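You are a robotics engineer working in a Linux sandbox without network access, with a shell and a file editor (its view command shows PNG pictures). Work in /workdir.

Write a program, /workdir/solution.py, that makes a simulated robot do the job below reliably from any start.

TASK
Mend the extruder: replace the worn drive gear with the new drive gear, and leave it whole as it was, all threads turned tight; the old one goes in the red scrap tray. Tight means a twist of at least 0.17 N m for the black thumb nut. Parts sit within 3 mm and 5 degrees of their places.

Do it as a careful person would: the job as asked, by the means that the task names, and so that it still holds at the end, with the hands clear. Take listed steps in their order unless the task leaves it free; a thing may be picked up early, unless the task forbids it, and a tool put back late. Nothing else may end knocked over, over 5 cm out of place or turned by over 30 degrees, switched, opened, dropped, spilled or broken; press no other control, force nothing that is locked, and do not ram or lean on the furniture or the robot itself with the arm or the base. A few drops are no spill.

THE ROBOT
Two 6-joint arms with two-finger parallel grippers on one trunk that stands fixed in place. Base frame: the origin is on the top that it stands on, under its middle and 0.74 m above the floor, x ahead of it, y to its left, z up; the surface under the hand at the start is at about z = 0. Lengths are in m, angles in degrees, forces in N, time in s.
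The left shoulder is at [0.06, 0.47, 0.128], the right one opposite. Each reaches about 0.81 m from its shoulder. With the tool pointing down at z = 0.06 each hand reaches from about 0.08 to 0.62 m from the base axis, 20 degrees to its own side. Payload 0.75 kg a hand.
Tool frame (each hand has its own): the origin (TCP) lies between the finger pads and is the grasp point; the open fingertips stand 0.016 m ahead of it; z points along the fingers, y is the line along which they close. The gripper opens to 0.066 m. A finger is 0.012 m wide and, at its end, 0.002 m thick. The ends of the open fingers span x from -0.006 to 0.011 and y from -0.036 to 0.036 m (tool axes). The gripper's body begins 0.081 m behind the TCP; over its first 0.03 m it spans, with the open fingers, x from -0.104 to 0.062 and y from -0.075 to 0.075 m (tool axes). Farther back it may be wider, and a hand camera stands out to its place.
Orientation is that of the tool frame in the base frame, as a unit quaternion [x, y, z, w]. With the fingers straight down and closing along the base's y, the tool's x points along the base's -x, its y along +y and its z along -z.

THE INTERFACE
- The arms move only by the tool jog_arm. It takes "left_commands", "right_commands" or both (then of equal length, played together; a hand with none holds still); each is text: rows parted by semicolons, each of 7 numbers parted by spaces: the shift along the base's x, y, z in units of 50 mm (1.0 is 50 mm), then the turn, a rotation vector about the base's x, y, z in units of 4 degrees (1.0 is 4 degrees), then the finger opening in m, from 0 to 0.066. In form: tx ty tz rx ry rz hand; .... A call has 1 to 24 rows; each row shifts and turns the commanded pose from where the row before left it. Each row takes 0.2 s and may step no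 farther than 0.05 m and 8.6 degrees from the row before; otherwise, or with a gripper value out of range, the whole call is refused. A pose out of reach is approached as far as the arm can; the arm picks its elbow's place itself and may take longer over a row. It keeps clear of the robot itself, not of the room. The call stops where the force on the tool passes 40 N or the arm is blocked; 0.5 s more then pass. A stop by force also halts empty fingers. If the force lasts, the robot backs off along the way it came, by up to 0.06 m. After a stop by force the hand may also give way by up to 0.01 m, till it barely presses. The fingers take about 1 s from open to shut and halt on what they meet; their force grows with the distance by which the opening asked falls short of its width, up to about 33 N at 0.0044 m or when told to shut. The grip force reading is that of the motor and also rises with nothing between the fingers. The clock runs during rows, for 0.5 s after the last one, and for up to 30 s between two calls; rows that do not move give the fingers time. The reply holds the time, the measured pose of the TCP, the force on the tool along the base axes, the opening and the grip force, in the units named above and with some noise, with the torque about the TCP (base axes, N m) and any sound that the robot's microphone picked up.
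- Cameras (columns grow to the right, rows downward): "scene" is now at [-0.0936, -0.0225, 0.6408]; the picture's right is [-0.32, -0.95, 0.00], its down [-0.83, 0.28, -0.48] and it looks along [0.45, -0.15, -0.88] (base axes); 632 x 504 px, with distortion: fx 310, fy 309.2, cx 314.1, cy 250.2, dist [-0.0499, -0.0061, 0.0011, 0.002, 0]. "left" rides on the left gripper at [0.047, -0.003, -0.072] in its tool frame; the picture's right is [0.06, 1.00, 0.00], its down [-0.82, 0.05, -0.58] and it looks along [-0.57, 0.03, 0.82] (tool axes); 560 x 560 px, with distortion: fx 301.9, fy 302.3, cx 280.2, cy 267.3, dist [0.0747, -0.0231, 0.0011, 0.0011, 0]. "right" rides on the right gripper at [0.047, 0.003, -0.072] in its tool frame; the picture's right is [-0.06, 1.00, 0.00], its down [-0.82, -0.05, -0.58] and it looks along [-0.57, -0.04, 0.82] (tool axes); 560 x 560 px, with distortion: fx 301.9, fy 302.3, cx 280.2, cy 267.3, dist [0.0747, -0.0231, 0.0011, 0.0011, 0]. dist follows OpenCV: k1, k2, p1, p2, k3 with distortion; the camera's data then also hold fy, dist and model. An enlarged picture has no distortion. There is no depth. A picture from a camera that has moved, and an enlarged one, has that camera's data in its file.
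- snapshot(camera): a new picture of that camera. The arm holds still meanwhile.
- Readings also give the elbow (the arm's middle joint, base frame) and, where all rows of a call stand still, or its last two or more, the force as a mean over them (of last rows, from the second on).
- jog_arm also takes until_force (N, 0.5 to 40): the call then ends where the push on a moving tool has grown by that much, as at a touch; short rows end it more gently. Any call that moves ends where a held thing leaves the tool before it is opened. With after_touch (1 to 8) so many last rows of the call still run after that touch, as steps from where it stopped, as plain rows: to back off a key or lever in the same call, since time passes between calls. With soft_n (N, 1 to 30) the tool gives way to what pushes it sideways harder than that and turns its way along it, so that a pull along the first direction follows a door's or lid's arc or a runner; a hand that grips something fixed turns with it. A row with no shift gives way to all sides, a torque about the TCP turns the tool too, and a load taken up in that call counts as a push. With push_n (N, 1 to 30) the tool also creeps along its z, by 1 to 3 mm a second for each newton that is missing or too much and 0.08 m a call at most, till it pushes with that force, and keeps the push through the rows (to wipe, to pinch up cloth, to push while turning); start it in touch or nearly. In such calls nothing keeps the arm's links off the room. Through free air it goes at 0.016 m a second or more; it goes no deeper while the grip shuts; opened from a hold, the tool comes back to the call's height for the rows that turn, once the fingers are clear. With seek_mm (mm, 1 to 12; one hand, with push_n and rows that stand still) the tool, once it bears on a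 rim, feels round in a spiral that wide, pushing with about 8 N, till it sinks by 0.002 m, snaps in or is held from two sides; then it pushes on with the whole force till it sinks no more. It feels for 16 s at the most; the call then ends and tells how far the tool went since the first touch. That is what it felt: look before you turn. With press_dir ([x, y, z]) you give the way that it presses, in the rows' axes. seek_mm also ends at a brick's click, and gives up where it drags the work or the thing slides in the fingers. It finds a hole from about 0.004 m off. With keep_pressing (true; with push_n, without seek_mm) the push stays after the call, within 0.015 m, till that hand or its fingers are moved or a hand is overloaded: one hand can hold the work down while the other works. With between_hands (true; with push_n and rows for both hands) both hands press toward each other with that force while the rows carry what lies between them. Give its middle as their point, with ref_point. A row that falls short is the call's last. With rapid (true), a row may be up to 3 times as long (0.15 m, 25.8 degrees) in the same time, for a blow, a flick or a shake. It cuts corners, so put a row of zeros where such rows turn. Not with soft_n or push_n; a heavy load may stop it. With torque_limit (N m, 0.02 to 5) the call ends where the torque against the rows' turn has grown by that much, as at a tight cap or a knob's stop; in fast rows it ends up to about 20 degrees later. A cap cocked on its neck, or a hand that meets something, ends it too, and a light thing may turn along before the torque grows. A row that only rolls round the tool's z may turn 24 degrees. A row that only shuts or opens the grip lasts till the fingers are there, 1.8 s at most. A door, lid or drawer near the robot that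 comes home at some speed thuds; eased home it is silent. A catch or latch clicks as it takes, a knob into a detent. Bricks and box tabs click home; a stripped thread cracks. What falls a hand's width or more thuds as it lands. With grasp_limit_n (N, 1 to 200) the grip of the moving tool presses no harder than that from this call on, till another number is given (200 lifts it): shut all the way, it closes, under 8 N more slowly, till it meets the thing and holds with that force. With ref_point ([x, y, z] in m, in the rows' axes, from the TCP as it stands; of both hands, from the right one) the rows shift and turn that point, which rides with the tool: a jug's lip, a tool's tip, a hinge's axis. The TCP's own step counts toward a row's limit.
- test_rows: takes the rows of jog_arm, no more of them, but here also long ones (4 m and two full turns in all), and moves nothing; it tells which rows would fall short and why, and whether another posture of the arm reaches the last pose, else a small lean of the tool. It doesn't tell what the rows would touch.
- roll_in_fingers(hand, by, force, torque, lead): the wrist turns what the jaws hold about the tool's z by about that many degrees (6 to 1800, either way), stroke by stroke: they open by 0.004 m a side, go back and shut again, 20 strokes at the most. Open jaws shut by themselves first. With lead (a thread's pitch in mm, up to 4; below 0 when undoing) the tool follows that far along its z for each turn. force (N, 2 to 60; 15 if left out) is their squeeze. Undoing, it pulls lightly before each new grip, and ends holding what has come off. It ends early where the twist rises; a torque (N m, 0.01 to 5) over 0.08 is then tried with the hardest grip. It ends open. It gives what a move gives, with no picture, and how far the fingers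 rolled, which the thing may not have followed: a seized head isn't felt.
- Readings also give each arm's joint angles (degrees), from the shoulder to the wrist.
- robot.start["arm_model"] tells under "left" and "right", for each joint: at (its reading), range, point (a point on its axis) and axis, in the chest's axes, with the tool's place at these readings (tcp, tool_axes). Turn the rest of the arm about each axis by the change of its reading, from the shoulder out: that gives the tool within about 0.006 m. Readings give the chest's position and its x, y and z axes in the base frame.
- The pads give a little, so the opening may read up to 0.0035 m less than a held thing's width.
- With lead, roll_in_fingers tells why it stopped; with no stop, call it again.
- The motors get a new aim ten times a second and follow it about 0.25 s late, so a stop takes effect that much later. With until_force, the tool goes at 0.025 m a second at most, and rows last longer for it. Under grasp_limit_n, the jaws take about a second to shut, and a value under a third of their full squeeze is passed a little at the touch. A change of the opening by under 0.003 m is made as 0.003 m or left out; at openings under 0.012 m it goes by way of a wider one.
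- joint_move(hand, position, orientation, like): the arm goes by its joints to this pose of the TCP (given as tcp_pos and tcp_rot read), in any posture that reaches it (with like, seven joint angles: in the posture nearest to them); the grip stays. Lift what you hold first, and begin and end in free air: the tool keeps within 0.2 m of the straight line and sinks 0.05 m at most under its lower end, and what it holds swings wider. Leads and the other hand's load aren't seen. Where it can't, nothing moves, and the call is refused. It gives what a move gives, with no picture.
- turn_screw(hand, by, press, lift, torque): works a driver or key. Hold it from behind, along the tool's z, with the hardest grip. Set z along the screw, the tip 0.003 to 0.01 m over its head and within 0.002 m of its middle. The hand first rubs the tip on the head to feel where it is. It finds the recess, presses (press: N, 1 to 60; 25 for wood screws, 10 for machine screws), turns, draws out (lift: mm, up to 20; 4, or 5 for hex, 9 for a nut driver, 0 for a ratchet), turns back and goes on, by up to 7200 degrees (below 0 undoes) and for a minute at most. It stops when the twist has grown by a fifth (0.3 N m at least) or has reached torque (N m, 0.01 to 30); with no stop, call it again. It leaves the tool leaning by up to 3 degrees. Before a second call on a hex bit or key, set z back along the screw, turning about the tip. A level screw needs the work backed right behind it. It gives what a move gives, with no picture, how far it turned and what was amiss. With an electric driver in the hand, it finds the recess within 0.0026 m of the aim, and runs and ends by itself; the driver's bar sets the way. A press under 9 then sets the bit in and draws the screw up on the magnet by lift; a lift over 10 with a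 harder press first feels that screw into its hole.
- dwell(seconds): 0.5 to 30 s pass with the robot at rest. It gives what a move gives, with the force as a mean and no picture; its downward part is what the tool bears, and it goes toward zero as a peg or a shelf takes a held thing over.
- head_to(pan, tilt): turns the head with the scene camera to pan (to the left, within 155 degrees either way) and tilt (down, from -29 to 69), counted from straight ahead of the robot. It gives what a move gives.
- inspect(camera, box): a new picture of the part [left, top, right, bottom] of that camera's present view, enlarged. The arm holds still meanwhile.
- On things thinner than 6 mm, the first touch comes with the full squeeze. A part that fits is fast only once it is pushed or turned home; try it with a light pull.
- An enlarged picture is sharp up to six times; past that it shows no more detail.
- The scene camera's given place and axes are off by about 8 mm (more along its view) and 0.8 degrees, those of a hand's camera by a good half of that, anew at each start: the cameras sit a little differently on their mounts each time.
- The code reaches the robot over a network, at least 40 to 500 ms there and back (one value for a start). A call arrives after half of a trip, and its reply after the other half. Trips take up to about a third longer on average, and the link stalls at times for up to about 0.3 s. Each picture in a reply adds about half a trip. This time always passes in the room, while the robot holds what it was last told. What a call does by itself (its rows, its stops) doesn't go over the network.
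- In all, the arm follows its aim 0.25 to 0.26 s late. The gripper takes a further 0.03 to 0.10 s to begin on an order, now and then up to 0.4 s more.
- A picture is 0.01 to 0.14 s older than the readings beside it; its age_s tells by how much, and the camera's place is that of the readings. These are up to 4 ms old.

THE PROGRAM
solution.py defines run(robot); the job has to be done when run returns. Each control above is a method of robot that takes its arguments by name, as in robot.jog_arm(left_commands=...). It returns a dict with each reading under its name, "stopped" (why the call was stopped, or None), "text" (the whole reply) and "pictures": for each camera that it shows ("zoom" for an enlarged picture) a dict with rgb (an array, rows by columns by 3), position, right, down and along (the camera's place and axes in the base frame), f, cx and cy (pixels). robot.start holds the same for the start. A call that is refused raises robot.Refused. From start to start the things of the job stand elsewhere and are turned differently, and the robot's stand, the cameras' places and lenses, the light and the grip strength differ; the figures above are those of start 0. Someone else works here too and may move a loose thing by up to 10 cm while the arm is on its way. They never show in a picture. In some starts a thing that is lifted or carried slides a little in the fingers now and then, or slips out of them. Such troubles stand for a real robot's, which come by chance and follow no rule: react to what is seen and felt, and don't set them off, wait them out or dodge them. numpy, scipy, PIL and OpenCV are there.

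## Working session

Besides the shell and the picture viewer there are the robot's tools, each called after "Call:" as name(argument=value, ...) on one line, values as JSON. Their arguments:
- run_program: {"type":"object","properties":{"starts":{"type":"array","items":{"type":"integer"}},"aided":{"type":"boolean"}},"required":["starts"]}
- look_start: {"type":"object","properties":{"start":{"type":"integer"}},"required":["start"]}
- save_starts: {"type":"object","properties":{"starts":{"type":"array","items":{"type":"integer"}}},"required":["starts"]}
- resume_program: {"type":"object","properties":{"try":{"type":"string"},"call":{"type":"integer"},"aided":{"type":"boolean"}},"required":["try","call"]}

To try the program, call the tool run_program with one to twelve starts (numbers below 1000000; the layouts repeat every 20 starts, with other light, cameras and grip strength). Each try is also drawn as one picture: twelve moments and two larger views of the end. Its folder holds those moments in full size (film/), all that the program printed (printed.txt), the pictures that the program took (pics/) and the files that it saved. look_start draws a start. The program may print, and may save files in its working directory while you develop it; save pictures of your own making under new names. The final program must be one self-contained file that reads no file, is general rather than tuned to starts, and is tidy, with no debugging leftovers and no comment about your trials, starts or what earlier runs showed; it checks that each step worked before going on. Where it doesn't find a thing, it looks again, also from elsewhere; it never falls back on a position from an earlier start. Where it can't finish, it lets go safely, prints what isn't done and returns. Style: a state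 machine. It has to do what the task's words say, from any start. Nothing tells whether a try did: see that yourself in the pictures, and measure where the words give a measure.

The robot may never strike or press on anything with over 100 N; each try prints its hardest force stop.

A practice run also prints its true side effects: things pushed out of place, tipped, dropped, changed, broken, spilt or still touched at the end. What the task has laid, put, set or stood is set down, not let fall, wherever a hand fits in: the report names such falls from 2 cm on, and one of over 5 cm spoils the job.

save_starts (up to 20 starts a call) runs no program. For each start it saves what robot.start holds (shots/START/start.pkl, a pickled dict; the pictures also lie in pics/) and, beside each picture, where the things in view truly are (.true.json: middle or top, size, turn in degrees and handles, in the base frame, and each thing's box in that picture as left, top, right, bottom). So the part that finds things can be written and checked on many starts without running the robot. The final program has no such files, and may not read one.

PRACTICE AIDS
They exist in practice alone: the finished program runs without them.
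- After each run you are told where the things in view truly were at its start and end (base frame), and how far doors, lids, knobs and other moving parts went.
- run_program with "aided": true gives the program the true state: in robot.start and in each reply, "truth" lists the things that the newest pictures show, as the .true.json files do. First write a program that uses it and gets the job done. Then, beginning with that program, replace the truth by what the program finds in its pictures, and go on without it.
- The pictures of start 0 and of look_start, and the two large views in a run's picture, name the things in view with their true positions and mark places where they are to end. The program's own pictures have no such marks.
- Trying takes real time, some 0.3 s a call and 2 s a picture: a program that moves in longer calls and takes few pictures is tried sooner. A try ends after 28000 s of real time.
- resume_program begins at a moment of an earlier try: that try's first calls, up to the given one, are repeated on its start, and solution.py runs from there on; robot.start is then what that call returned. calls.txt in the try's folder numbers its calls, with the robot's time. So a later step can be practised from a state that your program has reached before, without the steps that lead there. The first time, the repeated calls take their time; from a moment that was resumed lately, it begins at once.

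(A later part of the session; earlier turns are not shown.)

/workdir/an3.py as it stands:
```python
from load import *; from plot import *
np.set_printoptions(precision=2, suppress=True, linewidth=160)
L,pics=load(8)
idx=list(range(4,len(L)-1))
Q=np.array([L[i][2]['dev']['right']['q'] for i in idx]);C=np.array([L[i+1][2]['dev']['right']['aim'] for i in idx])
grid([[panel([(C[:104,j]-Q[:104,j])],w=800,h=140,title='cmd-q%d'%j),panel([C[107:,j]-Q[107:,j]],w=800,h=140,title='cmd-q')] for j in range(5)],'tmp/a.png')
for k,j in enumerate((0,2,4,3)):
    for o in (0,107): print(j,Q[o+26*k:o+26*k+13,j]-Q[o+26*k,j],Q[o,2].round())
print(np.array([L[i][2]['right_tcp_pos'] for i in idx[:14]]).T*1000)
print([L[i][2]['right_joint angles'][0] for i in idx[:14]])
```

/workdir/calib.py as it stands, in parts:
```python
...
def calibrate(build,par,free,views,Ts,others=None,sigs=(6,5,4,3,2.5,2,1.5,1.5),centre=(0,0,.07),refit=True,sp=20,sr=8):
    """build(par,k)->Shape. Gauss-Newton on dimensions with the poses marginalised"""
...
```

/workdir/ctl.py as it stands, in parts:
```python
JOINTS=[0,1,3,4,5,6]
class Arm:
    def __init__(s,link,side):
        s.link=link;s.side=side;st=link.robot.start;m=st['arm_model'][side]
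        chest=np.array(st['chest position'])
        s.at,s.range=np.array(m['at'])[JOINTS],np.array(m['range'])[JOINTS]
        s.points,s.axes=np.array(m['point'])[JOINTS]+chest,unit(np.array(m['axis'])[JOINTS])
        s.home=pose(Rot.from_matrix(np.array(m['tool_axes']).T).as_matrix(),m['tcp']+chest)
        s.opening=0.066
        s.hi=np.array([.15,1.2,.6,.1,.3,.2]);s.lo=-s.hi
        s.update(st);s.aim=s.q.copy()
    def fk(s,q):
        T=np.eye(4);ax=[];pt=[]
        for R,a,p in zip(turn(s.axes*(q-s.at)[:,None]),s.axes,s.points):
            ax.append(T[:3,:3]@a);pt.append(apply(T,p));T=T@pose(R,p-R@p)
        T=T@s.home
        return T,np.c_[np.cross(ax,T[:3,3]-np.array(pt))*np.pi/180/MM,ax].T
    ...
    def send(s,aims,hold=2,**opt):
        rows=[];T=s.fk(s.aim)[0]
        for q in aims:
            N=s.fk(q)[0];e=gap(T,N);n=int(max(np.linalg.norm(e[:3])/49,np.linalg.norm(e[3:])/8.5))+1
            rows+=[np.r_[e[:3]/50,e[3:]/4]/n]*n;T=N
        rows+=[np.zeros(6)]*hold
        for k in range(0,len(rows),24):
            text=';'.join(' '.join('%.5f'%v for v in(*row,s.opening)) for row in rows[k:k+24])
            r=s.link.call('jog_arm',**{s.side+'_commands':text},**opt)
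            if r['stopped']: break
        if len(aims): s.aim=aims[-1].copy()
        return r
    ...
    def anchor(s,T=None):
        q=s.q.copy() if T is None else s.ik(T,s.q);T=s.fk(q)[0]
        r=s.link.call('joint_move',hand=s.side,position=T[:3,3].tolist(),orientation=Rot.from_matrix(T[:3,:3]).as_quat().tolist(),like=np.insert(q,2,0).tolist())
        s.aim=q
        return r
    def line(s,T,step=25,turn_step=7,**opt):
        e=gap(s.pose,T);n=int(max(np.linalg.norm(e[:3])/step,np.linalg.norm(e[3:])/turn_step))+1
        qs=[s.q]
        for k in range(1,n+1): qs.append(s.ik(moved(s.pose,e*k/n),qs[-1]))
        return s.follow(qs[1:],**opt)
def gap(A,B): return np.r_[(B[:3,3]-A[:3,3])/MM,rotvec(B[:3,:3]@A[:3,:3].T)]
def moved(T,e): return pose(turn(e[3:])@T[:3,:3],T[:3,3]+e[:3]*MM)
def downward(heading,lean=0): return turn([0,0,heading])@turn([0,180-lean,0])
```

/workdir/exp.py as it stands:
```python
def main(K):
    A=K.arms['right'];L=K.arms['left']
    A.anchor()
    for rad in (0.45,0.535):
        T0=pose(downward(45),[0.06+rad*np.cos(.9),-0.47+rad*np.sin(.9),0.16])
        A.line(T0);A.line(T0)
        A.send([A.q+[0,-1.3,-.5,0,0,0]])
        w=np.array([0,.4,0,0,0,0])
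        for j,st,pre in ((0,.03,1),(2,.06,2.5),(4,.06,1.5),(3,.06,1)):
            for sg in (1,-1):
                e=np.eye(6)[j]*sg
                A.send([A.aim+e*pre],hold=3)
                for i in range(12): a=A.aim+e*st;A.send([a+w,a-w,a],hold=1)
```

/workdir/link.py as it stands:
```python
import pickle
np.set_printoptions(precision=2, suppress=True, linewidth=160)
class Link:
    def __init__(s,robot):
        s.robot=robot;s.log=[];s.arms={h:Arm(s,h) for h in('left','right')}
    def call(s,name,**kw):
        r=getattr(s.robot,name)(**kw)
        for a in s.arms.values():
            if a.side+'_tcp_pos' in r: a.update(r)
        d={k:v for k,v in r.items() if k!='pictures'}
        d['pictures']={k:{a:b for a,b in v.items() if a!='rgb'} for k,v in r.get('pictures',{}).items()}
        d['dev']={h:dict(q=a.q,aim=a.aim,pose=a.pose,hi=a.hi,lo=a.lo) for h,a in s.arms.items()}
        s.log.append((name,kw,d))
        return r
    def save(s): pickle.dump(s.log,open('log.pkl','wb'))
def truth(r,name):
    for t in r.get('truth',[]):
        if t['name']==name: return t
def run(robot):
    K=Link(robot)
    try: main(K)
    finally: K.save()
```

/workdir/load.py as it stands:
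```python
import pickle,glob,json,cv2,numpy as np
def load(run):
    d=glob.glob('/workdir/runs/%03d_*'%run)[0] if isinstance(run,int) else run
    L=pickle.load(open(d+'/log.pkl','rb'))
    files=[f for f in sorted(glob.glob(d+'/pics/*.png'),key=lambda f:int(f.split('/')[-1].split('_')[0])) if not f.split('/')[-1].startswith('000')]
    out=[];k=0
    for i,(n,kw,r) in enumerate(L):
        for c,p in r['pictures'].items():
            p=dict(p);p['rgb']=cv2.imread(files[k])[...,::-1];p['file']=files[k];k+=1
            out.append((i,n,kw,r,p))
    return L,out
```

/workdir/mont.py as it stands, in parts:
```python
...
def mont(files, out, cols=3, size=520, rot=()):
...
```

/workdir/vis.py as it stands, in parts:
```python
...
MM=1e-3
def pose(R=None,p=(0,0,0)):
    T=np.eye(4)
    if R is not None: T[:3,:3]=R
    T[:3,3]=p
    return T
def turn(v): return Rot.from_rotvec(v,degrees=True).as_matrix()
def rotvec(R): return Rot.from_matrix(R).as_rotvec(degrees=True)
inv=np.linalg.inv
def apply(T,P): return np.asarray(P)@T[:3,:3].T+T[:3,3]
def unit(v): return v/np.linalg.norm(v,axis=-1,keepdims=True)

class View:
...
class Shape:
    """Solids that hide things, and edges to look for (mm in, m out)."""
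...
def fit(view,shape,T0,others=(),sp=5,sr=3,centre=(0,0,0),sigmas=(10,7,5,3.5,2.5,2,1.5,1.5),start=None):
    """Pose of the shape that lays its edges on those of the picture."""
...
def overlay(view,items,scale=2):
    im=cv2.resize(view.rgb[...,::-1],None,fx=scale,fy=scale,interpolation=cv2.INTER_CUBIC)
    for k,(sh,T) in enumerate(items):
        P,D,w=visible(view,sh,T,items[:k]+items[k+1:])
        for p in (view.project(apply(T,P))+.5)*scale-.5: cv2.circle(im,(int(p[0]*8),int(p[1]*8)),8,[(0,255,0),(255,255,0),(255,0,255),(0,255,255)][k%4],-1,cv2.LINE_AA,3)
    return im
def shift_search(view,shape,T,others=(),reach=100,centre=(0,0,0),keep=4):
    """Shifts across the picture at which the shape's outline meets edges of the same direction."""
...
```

View /workdir/tmp/a.png

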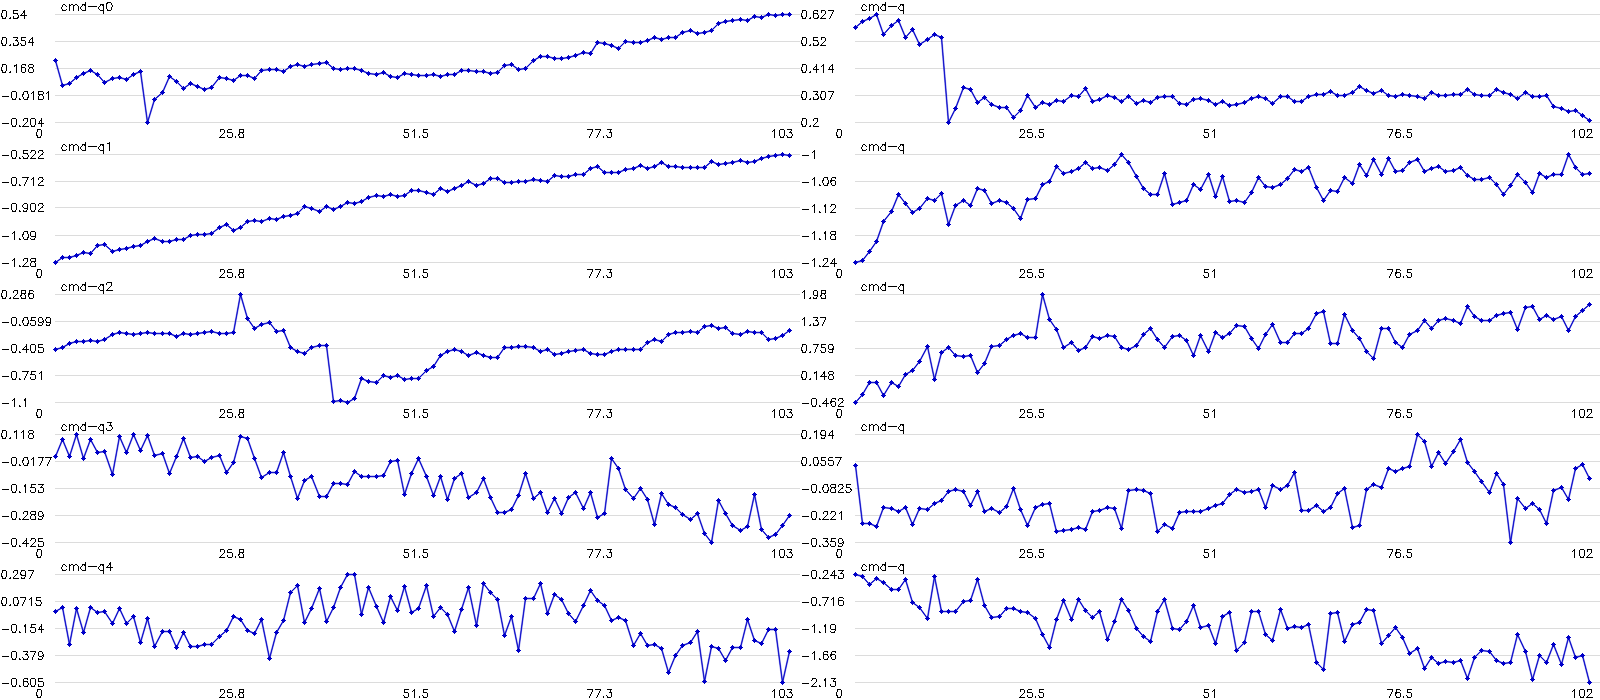

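```bash
cd /workdir; python3 - <<'EOF'
s=open('/workdir/ctl.py').read()
s=s.replace("rows=[];T=s.fk(s.aim)[0]","rows=[];T=s.cmd")
s=s.replace("            rows+=[np.r_[e[:3]/50,e[3:]/4]/n]*n;T=N\n","""            for k in range(n,0,-1):
                row=np.round(gap(T,N)/k/UNITS,3);rows.append(row);T=moved(T,row*UNITS)
""")
s=s.replace("if len(aims): s.aim=aims[-1].copy()","if len(aims): s.aim=aims[-1].copy();s.cmd=T")
s=s.replace("        s.aim=q\n","        s.aim=q;s.cmd=T\n")
s=s.replace("s.aim=s.q.copy()","s.aim=s.q.copy();s.cmd=s.pose").replace("JOINTS=[0,1,3,4,5,6]","JOINTS=[0,1,3,4,5,6]\nUNITS=np.array([50,50,50,4,4,4.])")
open('/workdir/ctl.py','w').write(s)
EOF
sed -i 's/w=np.array(\[0,.4,0,0,0,0\])/w=np.array([0,0,0,0,0,2.])/; s/A.send(\[a+w,a-w,a\],hold=1)/A.send([a+w,a-w,a+w,a],hold=1)/' exp.py; cat vis.py ctl.py link.py exp.py > solution.py
```

```text
(no output)
```

Call:
run_program(starts=[2], aided=true)

```text
start 2: the program ran to its end; ended at 356 s after 215 calls; force stops 0; side effects: none; picture: runs/009_start2/film.png
truly, at the start (base frame, m): extruder middle [0.366, -0.007, 0.051], turned -63.0 degrees; new drive gear middle [0.348, 0.146, 0.016], turned -88.0 degrees; extruder cover middle [0.366, -0.007, 0.084], turned -63.0 degrees; black thumb nut middle [0.377, -0.028, 0.096], turned -63.0 degrees; worn drive gear middle [0.366, -0.007, 0.068], turned -63.0 degrees; scrap top [0.319, -0.178, 0.004], turned -84.0 degrees; blue parts tray middle [0.348, 0.146, 0.006], turned -88.0 degrees; red scrap tray middle [0.319, -0.178, 0.013], turned -84.0 degrees; extruder leaflet middle [0.581, -0.024, 0.133], turned -93.0 degrees; teal refill coil middle [0.55, 0.42, 0.018], turned -172.0 degrees
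truly, at the end (base frame, m): extruder middle [0.366, -0.007, 0.051], turned -63.0 degrees; new drive gear middle [0.348, 0.146, 0.016], turned -88.0 degrees; extruder cover middle [0.366, -0.007, 0.084], turned -63.0 degrees; black thumb nut middle [0.377, -0.028, 0.096], turned -63.0 degrees; scrap top [0.319, -0.178, 0.004], turned -84.0 degrees; extruder leaflet middle [0.581, -0.024, 0.133], turned -93.0 degrees; red scrap tray middle [0.319, -0.178, 0.013], turned -84.0 degrees; blue parts tray middle [0.348, 0.146, 0.006], turned -88.0 degrees; teal refill coil middle [0.55, 0.42, 0.018], turned -172.0 degrees
```

```bash
cd /workdir; sed -i 's/load(8)/load(9)/' an3.py; python3 an3.py
```

```text
0 [0.   0.22 0.26 0.26 0.25 0.28 0.29 0.31 0.38 0.39 0.41 0.46 0.45] 78.0
0 [0.   0.21 0.23 0.25 0.31 0.31 0.37 0.35 0.38 0.4  0.41 0.47 0.52] 43.0
2 [0.   0.06 0.28 0.32 0.38 0.42 0.52 0.61 0.66 0.71 0.8  0.91 0.94] 78.0
2 [0.   0.09 0.43 0.56 0.57 0.84 0.7  0.53 0.59 0.65 0.5  1.01 1.  ] 43.0
4 [0.   0.22 0.39 0.53 0.51 0.82 0.69 0.82 0.91 0.99 1.11 1.19 1.12] 78.0
4 [ 0.   -0.83 -0.45 -0.07  0.05  0.23  0.09  0.19  0.29  0.8   0.71  0.71  0.32] 43.0
3 [0.   0.09 0.26 0.29 0.48 0.69 0.69 0.58 0.66 0.95 0.85 0.95 1.11] 78.0
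3 [0.   0.3  0.36 0.38 0.37 0.38 0.39 0.58 0.58 0.77 0.7  0.67 0.77] 43.0
[[ 333.8  332.9  332.2  332.5  332.4  332.4  332.9  332.   331.6  331.5  331.8  331.7  331.4  337. ]
 [-114.1 -112.9 -112.5 -112.7 -112.5 -112.3 -111.7 -112.4 -111.5 -111.  -111.3 -111.1 -111.1 -115.1]
 [ 151.1  151.6  151.6  151.8  151.8  151.8  152.1  152.1  152.3  152.4  152.3  152.3  152.3  152.1]]
[52.4, 52.6, 52.6, 52.6, 52.6, 52.7, 52.7, 52.7, 52.8, 52.8, 52.8, 52.9, 52.8, 52.0]
```

View /workdir/tmp/a.png

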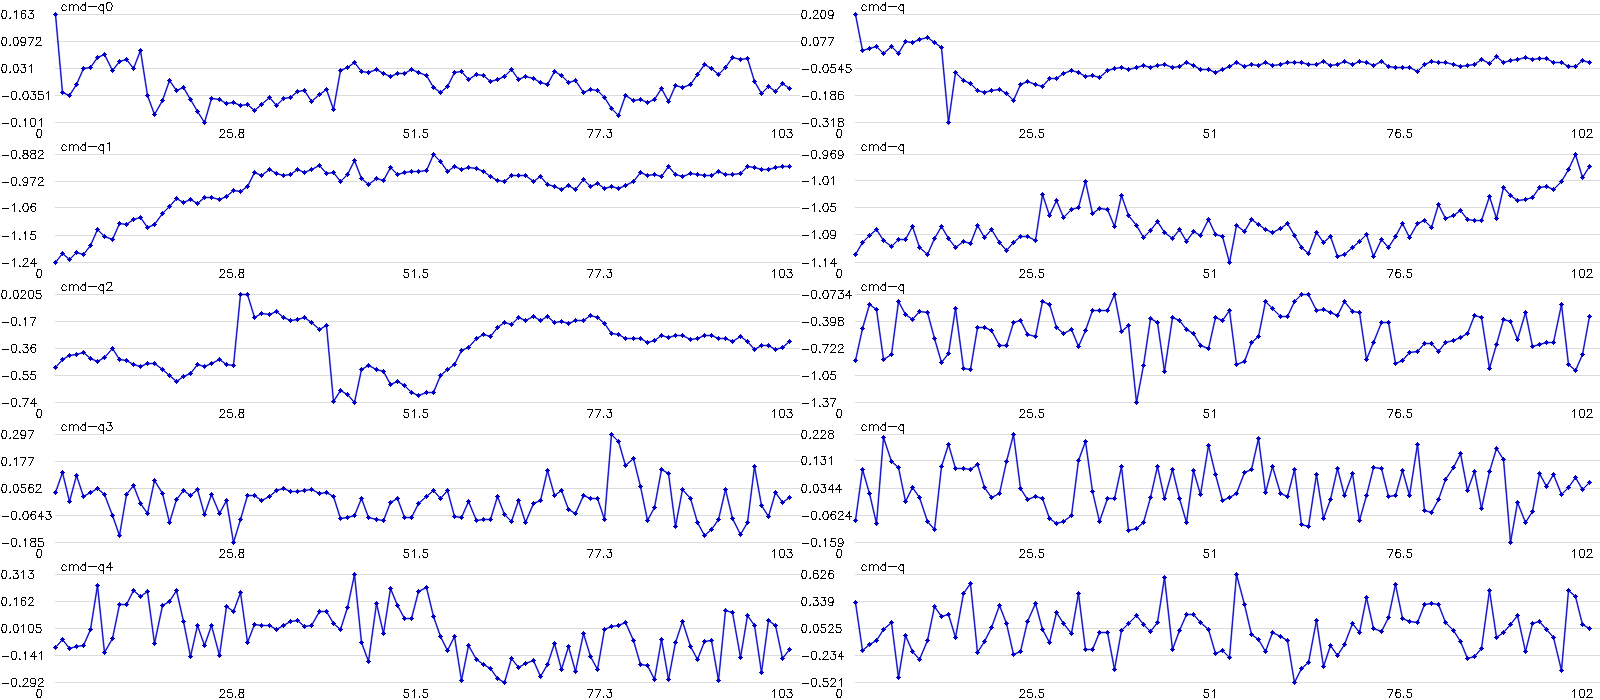

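```bash
cd /workdir; cat > exp.py <<'EOF'
def main(K):
    A=K.arms['right'];L=K.arms['left']
    A.anchor()
    rad=0.535
    T0=pose(downward(45),[0.06+rad*np.cos(.9),-0.47+rad*np.sin(.9),0.16])
    A.line(T0);A.line(T0)
    A.send([A.q+[0,-1.1,-.5,0,0,0]])
    def go(rows):
        K.call('jog_arm',right_commands=';'.join(' '.join('%.3f'%v for v in r)+' 0.066' for r in rows));return A.q
    Z=[0]*6
    for name,rows in (('still',[Z]),('roll',[[0,0,0,0,0,.5],[0,0,0,0,0,-.5],Z]),('z',[[0,0,.1,0,0,0],[0,0,-.1,0,0,0],Z]),('bigroll',[[0,0,0,0,0,2],[0,0,0,0,0,-2],Z,Z])):
        Q=np.array([go(rows) for i in range(8)])-A.aim
        print(name);print(Q.T[[0,2,3,4]])
    for name,row in (('x',[.004,0,0,0,0,0]),('rx',[0,0,0,.02,0,0]),('z',[0,0,-.01,0,0,0])):
        q=A.q;Q=np.array([go([row]) for i in range(16)])-q
        print(name);print(Q.T[[0,2,3,4]])
EOF
cat vis.py ctl.py link.py exp.py > solution.py
```

```text
(no output)
```

Call:
run_program(starts=[2], aided=true)

```text
start 2: the program ran to its end; ended at 87 s after 84 calls; force stops 0; side effects: none; picture: runs/010_start2/film.png
truly, at the start (base frame, m): extruder middle [0.366, -0.007, 0.051], turned -63.0 degrees; new drive gear middle [0.348, 0.146, 0.016], turned -88.0 degrees; extruder cover middle [0.366, -0.007, 0.084], turned -63.0 degrees; black thumb nut middle [0.377, -0.028, 0.096], turned -63.0 degrees; worn drive gear middle [0.366, -0.007, 0.068], turned -63.0 degrees; scrap top [0.319, -0.178, 0.004], turned -84.0 degrees; blue parts tray middle [0.348, 0.146, 0.006], turned -88.0 degrees; red scrap tray middle [0.319, -0.178, 0.013], turned -84.0 degrees; extruder leaflet middle [0.581, -0.024, 0.133], turned -93.0 degrees; teal refill coil middle [0.55, 0.42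, 0.018], turned -172.0 degrees
truly, at the end (base frame, m): extruder middle [0.366, -0.007, 0.051], turned -63.0 degrees; new drive gear middle [0.348, 0.146, 0.016], turned -88.0 degrees; extruder cover middle [0.366, -0.007, 0.084], turned -63.0 degrees; black thumb nut middle [0.377, -0.028, 0.096], turned -63.0 degrees; scrap top [0.319, -0.178, 0.004], turned -84.0 degrees; extruder leaflet middle [0.581, -0.024, 0.133], turned -93.0 degrees; red scrap tray middle [0.319, -0.178, 0.013], turned -84.0 degrees; blue parts tray middle [0.348, 0.146, 0.006], turned -88.0 degrees; teal refill coil middle [0.55, 0.42, 0.018], turned -172.0 degrees
still
[[-0.01 -0.01 -0.01 -0.01 -0.01 -0.01 -0.01 -0.01]
 [ 0.49  0.49  0.49  0.49  0.46  0.47  0.47  0.47]
 [-0.01 -0.01 -0.01 -0.01 -0.01 -0.01 -0.01 -0.01]
 [-0.16 -0.16 -0.16 -0.16 -0.14 -0.14 -0.14 -0.14]]
roll
[[ 0.01 -0.   -0.02 -0.01 -0.    0.    0.01  0.01]
 [ 0.59  0.55  0.46  0.36  0.7   0.74  0.78  0.75]
 [ 0.01 -0.1  -0.12 -0.    0.09 -0.01 -0.    0.01]
 [ 0.02  0.15  0.05  0.13 -0.32 -0.39 -0.43 -0.37]]
z
[[ 0.01 -0.01  0.   -0.    0.01  0.01  0.02  0.02]
 [ 0.8   1.05  1.07  1.06  0.88  0.86  0.98  1.06]
 [ 0.   -0.   -0.   -0.    0.   -0.01 -0.02 -0.02]
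 [-0.51 -0.7  -0.46 -0.47 -0.27 -0.37 -0.54 -0.64]]
bigroll
[[ 0.03  0.01  0.02  0.02  0.01  0.03  0.01  0.03]
 [ 0.59  0.67  0.66  0.67  0.78  0.78  0.81  0.85]
 [ 0.   -0.01 -0.02 -0.   -0.01 -0.01  0.01  0.  ]
 [-0.23 -0.15 -0.25 -0.34 -0.44 -0.15 -0.32 -0.47]]
x
[[-0.01 -0.01  0.   -0.01 -0.   -0.01 -0.01 -0.02 -0.02 -0.02 -0.03 -0.04 -0.04 -0.04 -0.05 -0.06]
 [ 0.01  0.01  0.05  0.05  0.   -0.01 -0.06 -0.07 -0.15 -0.16 -0.18 -0.25 -0.44 -0.58 -0.59 -0.89]
 [-0.   -0.    0.   -0.    0.    0.    0.   -0.   -0.   -0.    0.    0.   -0.   -0.   -0.   -0.07]
 [ 0.01  0.01 -0.04 -0.04 -0.   -0.01  0.03  0.02  0.04  0.04 -0.01  0.02  0.23  0.32  0.31  0.51]]
rx
[[ 0.01  0.    0.   -0.17 -0.17 -0.17 -0.18 -0.18 -0.19 -0.21 -0.22 -0.23 -0.23 -0.33 -0.34 -0.35]
 [-0.4  -0.47 -0.51  0.33  0.4   0.41  0.41  0.38  0.37  0.31  0.38  0.48  0.48  1.42  1.42  1.43]
 [-0.01 -0.01 -0.01  0.17  0.17  0.15  0.15  0.26  0.26  0.28  0.38  0.39  0.39  0.77  0.79  0.79]
 [ 0.3   0.33  0.33 -0.6  -0.63 -0.61 -0.62 -0.6  -0.61 -0.58 -0.7  -0.79 -0.79 -1.68 -1.69 -1.68]]
z
[[-0.01 -0.01 -0.03 -0.03 -0.08 -0.07 -0.07 -0.07 -0.06 -0.07 -0.1  -0.1  -0.1  -0.1  -0.11 -0.12]
 [ 0.05  0.06  0.2   0.3   0.31  0.42  0.49  0.96  1.05  1.06  1.3   1.39  1.41  1.6   1.67  1.96]
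 [-0.   -0.   -0.02 -0.02  0.07  0.08  0.07  0.09  0.09  0.09  0.07  0.08  0.08  0.07  0.06  0.07]
 [-0.04 -0.03 -0.19 -0.27 -0.26 -0.41 -0.51 -0.84 -0.94 -0.93 -1.18 -1.22 -1.21 -1.5  -1.53 -1.72]]
```

```bash
cd /workdir; d=$(ls -d runs/* | tail -1); head -12 $d/printed.txt
```

```text
still
[[-0.01 -0.01 -0.01 -0.01 -0.01 -0.01 -0.01 -0.01]
 [ 0.49  0.49  0.49  0.49  0.46  0.47  0.47  0.47]
 [-0.01 -0.01 -0.01 -0.01 -0.01 -0.01 -0.01 -0.01]
 [-0.16 -0.16 -0.16 -0.16 -0.14 -0.14 -0.14 -0.14]]
roll
[[ 0.01 -0.   -0.02 -0.01 -0.    0.    0.01  0.01]
 [ 0.59  0.55  0.46  0.36  0.7   0.74  0.78  0.75]
 [ 0.01 -0.1  -0.12 -0.    0.09 -0.01 -0.    0.01]
 [ 0.02  0.15  0.05  0.13 -0.32 -0.39 -0.43 -0.37]]
z
[[ 0.01 -0.01  0.   -0.    0.01  0.01  0.02  0.02]
```

```bash
cd /workdir; cat > ctl.py <<'EOF'
JOINTS=[0,1,3,4,5,6]
UNITS=np.array([50,50,50,4,4,4.])
def gap(A,B): return np.r_[(B[:3,3]-A[:3,3])/MM,rotvec(B[:3,:3]@A[:3,:3].T)]
def moved(T,e): return pose(turn(e[3:])@T[:3,:3],T[:3,3]+e[:3]*MM)
def downward(heading,lean=0): return turn([0,0,heading])@turn([0,180-lean,0])
def shifted(T,v): return pose(T[:3,:3],T[:3,3]+v)
UP=np.array([0,0,1.])
class Arm:
    def __init__(s,link,side):
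        s.link=link;s.side=side;st=link.robot.start;m=st['arm_model'][side]
        chest=np.array(st['chest position'])
        s.at,s.range=np.array(m['at'])[JOINTS],np.array(m['range'])[JOINTS]
        s.points,s.axes=np.array(m['point'])[JOINTS]+chest,unit(np.array(m['axis'])[JOINTS])
        s.home=pose(Rot.from_matrix(np.array(m['tool_axes']).T).as_matrix(),m['tcp']+chest)
        s.opening=0.066
        s.lag=np.array([0,-.8,-.4,0,0,0, .08,1.15,.4,.05,.08,.2])
        s.cov=np.diag(np.array([.05,.4,.3,.1,.1,.1, .04,.3,.15,.04,.05,.1])**2)
        s.update(st);s.cmd=s.pose;s.aim=s.q.copy()
    def fk(s,q):
        T=np.eye(4);ax=[];pt=[]
        for R,a,p in zip(turn(s.axes*(q-s.at)[:,None]),s.axes,s.points):
            ax.append(T[:3,:3]@a);pt.append(apply(T,p));T=T@pose(R,p-R@p)
        T=T@s.home
        return T,np.c_[np.cross(ax,T[:3,3]-np.array(pt))*np.pi/180/MM,ax].T
    def ik(s,T,q):
        q=q.copy()
        for _ in range(40):
            F,J=s.fk(q);e=gap(F,T)
            d=np.linalg.solve(J.T@J+1e-4*np.eye(6),J.T@e);q+=d/max(1,np.abs(d).max()/15)
            q[2]=max(q[2],16)
            if np.abs(d).max()<1e-3: break
        return q
    def update(s,r):
        s.r=r;q=np.array(r[s.side+'_joint angles'])[JOINTS]
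        T=pose(Rot.from_quat(r[s.side+'_tcp_rot']).as_matrix(),r[s.side+'_tcp_pos'])
        F,J=s.fk(q);W=1/np.array([.1,.1,.1,.08,.08,.08])**2
        s.q=q+np.linalg.solve(J.T@(J*W[:,None])+np.eye(6)/.04**2,J.T@(W*gap(F,T)))
        s.pose=s.fk(s.q)[0]
        s.force=np.array(r[s.side+'_wrist_force']);s.width=r[s.side+'_opening']
    def send(s,aims,hold=2,**opt):
        rows=[];T=s.cmd
        for q in aims:
            N=s.fk(q)[0];e=gap(T,N);n=int(max(np.linalg.norm(e[:3])/49,np.linalg.norm(e[3:])/8.5))+1
            for k in range(n,0,-1):
                row=np.round(gap(T,N)/k/UNITS,3);rows.append(row);T=moved(T,row*UNITS)
        rows+=[np.zeros(6)]*hold
        for k in range(0,len(rows),24):
            text=';'.join(' '.join('%.4f'%v for v in(*row,s.opening)) for row in rows[k:k+24])
            r=s.link.call('jog_arm',**{s.side+'_commands':text},**opt)
            if r['stopped']: break
        if len(aims): s.aim=aims[-1].copy();s.cmd=T
        return r
    def follow(s,qs,hold=2,learn=True,**opt):
        q0=q=s.q;b,w=s.lag[:6],np.maximum(s.lag[6:],0);way=np.clip((s.aim-q-b)/(w+1e-6),-1,1);aims=[];run=np.zeros(6)
        for qn in qs:
            d=qn-q;new=np.where(abs(d)>.02,np.sign(d),way);run=np.where(run*d<0,0,run)+d
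            if np.abs((new-way)*w).max()>.3: aims.append(q+b+new*w)
            aims.append(qn+b+new*w);q=qn;way=new
        r=s.send(aims,hold,**opt)
        far=np.abs(s.q-q0)[:5].max()
        s.cov[:6,:6]+=np.diag((np.array([.3,1,.6,.3,.5,.3])*min(.4,.01+.01*far))**2)
        if learn and not r['stopped']:
            Ji=inv(s.fk(s.q)[1]);H=np.c_[np.eye(6),np.diag(way)]
            loose=np.where(np.abs(run)>.15,.03,w+.03)
            R=Ji@np.diag(np.array([.35,.35,.35,.2,.2,.2])**2)@Ji.T+np.diag(loose**2)
            G=s.cov@H.T@inv(H@s.cov@H.T+R)
            s.lag=s.lag+G@(s.aim-s.q-H@s.lag);s.cov=s.cov-G@H@s.cov
        return r
    def anchor(s,T=None):
        q=s.q+s.lag[:6] if T is None else s.ik(T,s.q)+s.lag[:6];T=s.fk(q)[0]
        T=pose(Rot.from_quat(np.round(Rot.from_matrix(T[:3,:3]).as_quat(),3)).as_matrix(),np.round(T[:3,3],3))
        r=s.link.call('joint_move',hand=s.side,position=T[:3,3].tolist(),orientation=Rot.from_matrix(T[:3,:3]).as_quat().tolist(),like=np.insert(q,2,0).tolist())
        s.aim=s.ik(T,q);s.cmd=T
        return r
    def path(s,stops,step=25,turn_step=7):
        qs=[s.q];A=s.pose
        for T in stops:
            e=gap(A,T);n=int(max(np.linalg.norm(e[:3])/step,np.linalg.norm(e[3:])/turn_step))+1
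            for k in range(1,n+1): qs.append(s.ik(moved(A,e*k/n),qs[-1]))
            A=T
        return qs[1:]
    def line(s,*stops,step=25,**opt): return s.follow(s.path(stops,step),**opt)
EOF
cat > exp.py <<'EOF'
def main(K):
    A=K.arms['right'];L=K.arms['left']
    e=truth(K.robot.start,'extruder'); c=np.array(e['centre']); yaw=e['yaw']
    for a in (A,L): a.anchor()
    L.line(pose(downward(-60),[0.2,0.33,0.2]))
    T0=pose(downward(yaw+150),[c[0]-.01,c[1]-.01,0.14])
    A.line(shifted(T0,UP*.01),T0)
    print(gap(A.pose,T0),A.lag)
    rng=np.random.default_rng(0)
    for k in range(14):
        T=moved(T0,np.r_[rng.normal(0,[3,3,1] if k<7 else [.7,.7,.7]),0,0,0])
        for i in range(2):
            A.line(shifted(T,UP*.006),shifted(T,UP*.003),T)
            print(gap(A.pose,T)[:3],end=' ')
        K.call('inspect',camera='right',box=[140,0,420,280])
        T=shifted(T,-UP*.005);A.line(T,step=2.6);print(gap(A.pose,T))
        K.call('inspect',camera='right',box=[140,0,420,280])
    print(A.lag)
EOF
cat vis.py ctl.py link.py exp.py > solution.py
```

```text
(no output)
```

Call:
run_program(starts=[2], aided=true)

```text
start 2: the program crashed; ended at 1 s after 1 calls; force stops 0; side effects: none; picture: runs/011_start2/film.png
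truly, at the start (base frame, m): extruder middle [0.366, -0.007, 0.051], turned -63.0 degrees; new drive gear middle [0.348, 0.146, 0.016], turned -88.0 degrees; extruder cover middle [0.366, -0.007, 0.084], turned -63.0 degrees; black thumb nut middle [0.377, -0.028, 0.096], turned -63.0 degrees; worn drive gear middle [0.366, -0.007, 0.068], turned -63.0 degrees; scrap top [0.319, -0.178, 0.004], turned -84.0 degrees; blue parts tray middle [0.348, 0.146, 0.006], turned -88.0 degrees; red scrap tray middle [0.319, -0.178, 0.013], turned -84.0 degrees; extruder leaflet middle [0.581, -0.024, 0.133], turned -93.0 degrees; teal refill coil middle [0.55, 0.42, 0.018], turned -172.0 degrees
truly, at the end (base frame, m): extruder middle [0.366, -0.007, 0.051], turned -63.0 degrees; new drive gear middle [0.348, 0.146, 0.016], turned -88.0 degrees; extruder cover middle [0.366, -0.007, 0.084], turned -63.0 degrees; black thumb nut middle [0.377, -0.028, 0.096], turned -63.0 degrees; worn drive gear middle [0.366, -0.007, 0.068], turned -63.0 degrees; scrap top [0.319, -0.178, 0.004], turned -84.0 degrees; blue parts tray middle [0.348, 0.146, 0.006], turned -88.0 degrees; red scrap tray middle [0.319, -0.178, 0.013], turned -84.0 degrees; extruder leaflet middle [0.581, -0.024, 0.133], turned -93.0 degrees; teal refill coil middle [0.55, 0.42, 0.018], turned -172.0 degrees
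Traceback (most recent call last):
  File "solution.py", line 258, in run
    try: main(K)
         ~~~~^^^
  File "solution.py", line 263, in main
    for a in (A,L): a.anchor()
                    ~~~~~~~~^^
  File "solution.py", line 227, in anchor
    r=s.link.call('joint_move',hand=s.side,position=T[:3,3].tolist(),orientation=Rot.from_matrix(T[:3,:3]).as_quat().tolist(),like=np.insert(q,2,0).tolist())
  File "solution.py", line 249, in call
    d['dev']={h:dict(q=a.q,aim=a.aim,pose=a.pose,hi=a.hi,lo=a.lo) for h,a in s.arms.items()}
                                                    ^^^^
AttributeError: 'Arm' object has no attribute 'hi'
```

```bash
cd /workdir; sed -i 's/hi=a.hi,lo=a.lo/lag=a.lag/' link.py; cat vis.py ctl.py link.py exp.py > solution.py; cat > an4.py <<'EOF'
from calib import *; from load import *; from mont import mont
np.set_printoptions(precision=2, suppress=True, linewidth=160)
L,pics=load(6)
def fingers(p,w):
    s=Shape()
    for sg in(-1,1):
        y=w/2+p['d'];Ln=22
        A=np.array([2.5+p['h'],sg*y,16]);B=np.array([2.5-p['h'],sg*y,16]);A2=A+[0,sg*p['t'],0]
        s.line(A,B,step=.6,trim=.6);s.line(A,A2,step=.4,trim=.3)
        s.line(B,B+np.array([-p['kb']/Ln,sg*p['ki']/Ln,-1])*Ln,step=1,trim=1)
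        s.line(A2,A2+np.array([p['ka']/Ln,sg*p['ko']/Ln,-1])*Ln*.7,step=1,trim=1)
    return s
par=dict(d=-.5,h=5,t=1.5,kb=5,ki=.5,ka=5,ko=10)
V=[];Ts=[];W=[]
for i,n,kw,r,p in pics[-10:]:
    h=kw['camera'];v=View(p);V.append(v);W.append(r['dev'] and L[i-1][2][h+'_opening']*1e3)
    T=r['dev'][h]['pose'];print(h,W[-1],(inv(T)@v.pose)[:3,3]*1e3,rotvec((inv(T)@v.pose)[:3,:3]))
    Ts.append(T)
T0=list(Ts)
def tipsonly(w):
    s=fingers(par,w);return s
for k,v in enumerate(V):
    M=fingers(par,W[k]);res=[fit(v,M,T0[k],sp=3,sr=.3,centre=(.047,0,-.072),start=S) for S in shift_search(v,M,T0[k],reach=60)]
    Ts[k]=max(res,key=lambda x:x[1])[0]
import calib
for it in range(3):
    for k in range(10): Ts[k]=pose(T0[k][:3,:3],apply(Ts[k],[0,0,.016])-T0[k][:3,:3]@[0,0,.016])
    calibrate(lambda p,k:fingers(p,W[k]),par,list(par),V,Ts,sigs=(12,8,6,4,3,2) if it==0 else (3,2,1.5),centre=(.047,0,-.072),sp=3,sr=.05)
for k in range(10): X=inv(T0[k])@Ts[k];print((apply(X,[0,0,.016])-[0,0,.016])*1e3,rotvec(X[:3,:3]))
mont([overlay(V[i],[(fingers(par,W[i]),Ts[i])]) for i in(0,2,8)],'tmp/a.png',3,560)
EOF
python3 an4.py
```

```text
right 66.10000000000001 [ 47.88   2.13 -71.87] [-27.01 -28.51  90.17]
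right 45.1 [ 47.56   2.3  -72.06] [-27.05 -28.57  90.25]
right 30.0 [ 47.5    2.28 -71.98] [-27.02 -28.54  90.22]
right 22.1 [ 47.5    2.03 -71.9 ] [-26.94 -28.57  90.26]
right 10.1 [ 47.47   2.05 -71.98] [-26.99 -28.59  90.2 ]
left 66.10000000000001 [ 47.9   -2.41 -70.85] [-28.06 -26.32  83.68]
left 45.1 [ 47.7   -2.46 -70.8 ] [-28.03 -26.32  83.68]
left 30.0 [ 48.27  -2.39 -70.75] [-28.06 -26.31  83.66]
left 22.1 [ 48.26  -2.49 -70.82] [-28.04 -26.31  83.65]
left 10.1 [ 48.21  -2.2  -70.86] [-28.04 -26.34  83.65]
d=-0.06(0.07) h=5.04(0.04) t=1.61(0.08) kb=7.82(0.19) ki=2.19(0.06) ka=4.01(0.30) ko=10.45(0.63)
scores [0.88 0.93 0.93 0.94 0.96 0.95 0.95 0.94 0.93 0.91]
d=-0.05(0.07) h=5.04(0.04) t=1.62(0.09) kb=7.78(0.20) ki=2.17(0.06) ka=3.98(0.31) ko=10.53(0.66)
scores [0.87 0.92 0.93 0.94 0.96 0.95 0.95 0.94 0.93 0.91]
d=-0.05(0.07) h=5.04(0.04) t=1.62(0.09) kb=7.77(0.20) ki=2.17(0.06) ka=3.98(0.31) ko=10.53(0.66)
scores [0.87 0.92 0.93 0.94 0.96 0.95 0.95 0.94 0.93 0.91]
[-5.09  1.74 -0.93] [ 0.02 -0.   -0.04]
[-5.45  1.81 -0.97] [ 0.01  0.   -0.03]
[-5.41  1.8  -0.97] [ 0.01 -0.   -0.02]
[-5.65  1.4  -0.35] [ 0.01 -0.   -0.01]
[-6.28  1.45  0.53] [ 0.01 -0.   -0.  ]
[ 0.38 -1.02 -2.48] [0.01 0.   0.01]
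[ 0.18 -1.07 -2.28] [-0.   -0.    0.02]
[ 0.76 -0.93 -2.34] [ 0.   -0.    0.01]
[ 0.51 -1.03 -1.83] [ 0.01 -0.    0.  ]
[-0.15 -0.73 -0.67] [ 0.01 -0.   -0.01]
```

Call:
run_program(starts=[2], aided=true)

```text
start 2: the program ran to its end; ended at 97 s after 74 calls; force stops 0; side effects: none; picture: runs/012_start2/film.png
truly, at the start (base frame, m): extruder middle [0.366, -0.007, 0.051], turned -63.0 degrees; new drive gear middle [0.348, 0.146, 0.016], turned -88.0 degrees; extruder cover middle [0.366, -0.007, 0.084], turned -63.0 degrees; black thumb nut middle [0.377, -0.028, 0.096], turned -63.0 degrees; worn drive gear middle [0.366, -0.007, 0.068], turned -63.0 degrees; scrap top [0.319, -0.178, 0.004], turned -84.0 degrees; blue parts tray middle [0.348, 0.146, 0.006], turned -88.0 degrees; red scrap tray middle [0.319, -0.178, 0.013], turned -84.0 degrees; extruder leaflet middle [0.581, -0.024, 0.133], turned -93.0 degrees; teal refill coil middle [0.55, 0.42, 0.018], turned -172.0 degrees
truly, at the end (base frame, m): extruder middle [0.366, -0.007, 0.051], turned -63.0 degrees; new drive gear middle [0.348, 0.146, 0.016], turned -88.0 degrees; extruder cover middle [0.366, -0.007, 0.084], turned -63.0 degrees; black thumb nut middle [0.377, -0.028, 0.096], turned -63.0 degrees; scrap top [0.319, -0.178, 0.004], turned -84.0 degrees; blue parts tray middle [0.348, 0.146, 0.006], turned -88.0 degrees; red scrap tray middle [0.319, -0.178, 0.013], turned -84.0 degrees; extruder leaflet middle [0.581, -0.024, 0.133], turned -93.0 degrees; teal refill coil middle [0.55, 0.42, 0.018], turned -172.0 degrees
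[ 0.45  0.73  3.37  0.32 -0.1  -0.22] [-0.01 -0.95 -0.62  0.02  0.01  0.03  0.08  1.21  0.36  0.05  0.08  0.18]
[-0.48 -0.39  2.03] [-0.08 -0.11  2.13] [ 0.09 -0.13  0.25  0.14 -0.23 -0.22]
[-0.24 -0.09 -2.34] [-0.29 -0.11  1.77] [-0.39 -0.45 -0.94  0.2  -0.15  0.05]
[ 0.01 -0.07 -6.19] [-0.51 -0.34  6.82] [-0.5  -0.31  3.63  0.49 -0.33  0.11]
[-1.38  0.66  2.18] [-1.47  0.15 -1.76] [-0.79  0.38  0.46  0.14  0.12 -0.08]
[-1.54  0.78  0.84] [-1.03  0.62 -4.05] [-0.54  0.92  3.85  0.41 -0.26 -0.07]
[ 0.13  0.61 -2.42] [-0.18  0.98  2.06] [-0.1   0.87 -0.21  0.15 -0.01 -0.04]
[  0.21   0.   -13.24] [ 0.38  0.49 -0.92] [ 0.01  0.11  3.56  0.21 -0.14  0.14]
[-0.13  0.06  7.24] [-0.83 -0.07  1.73] [-0.7  -0.19  4.92  0.48 -0.21  0.06]
[-1.17 -0.04  3.05] [-0.65  0.09  1.94] [-0.44  0.49  1.98  0.25 -0.2   0.03]
[-0.72  0.51 -0.06] [-0.26  0.55  1.15] [-0.22  0.62  1.54  0.13 -0.12  0.03]
[-0.48  0.02  0.19] [-0.33  0.39 -0.12] [-0.68  0.05 -1.82 -0.13  0.21 -0.01]
[-0.15  0.52 -0.64] [-0.1   0.53  0.07] [ 0.04  0.   -0.66 -0.2   0.01 -0.24]
[-0.91 -0.05 -0.56] [-0.33  0.58  1.96] [-0.61  0.31  0.52 -0.02  0.08 -0.05]
[-0.34  0.08 -2.54] [-0.43  0.5  -3.37] [-0.11 -0.22  0.98 -0.05  0.01 -0.03]
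[ 0.11 -1.34 -0.34  0.06 -0.09  0.15  0.13  1.06  0.41  0.05  0.09  0.16]
```

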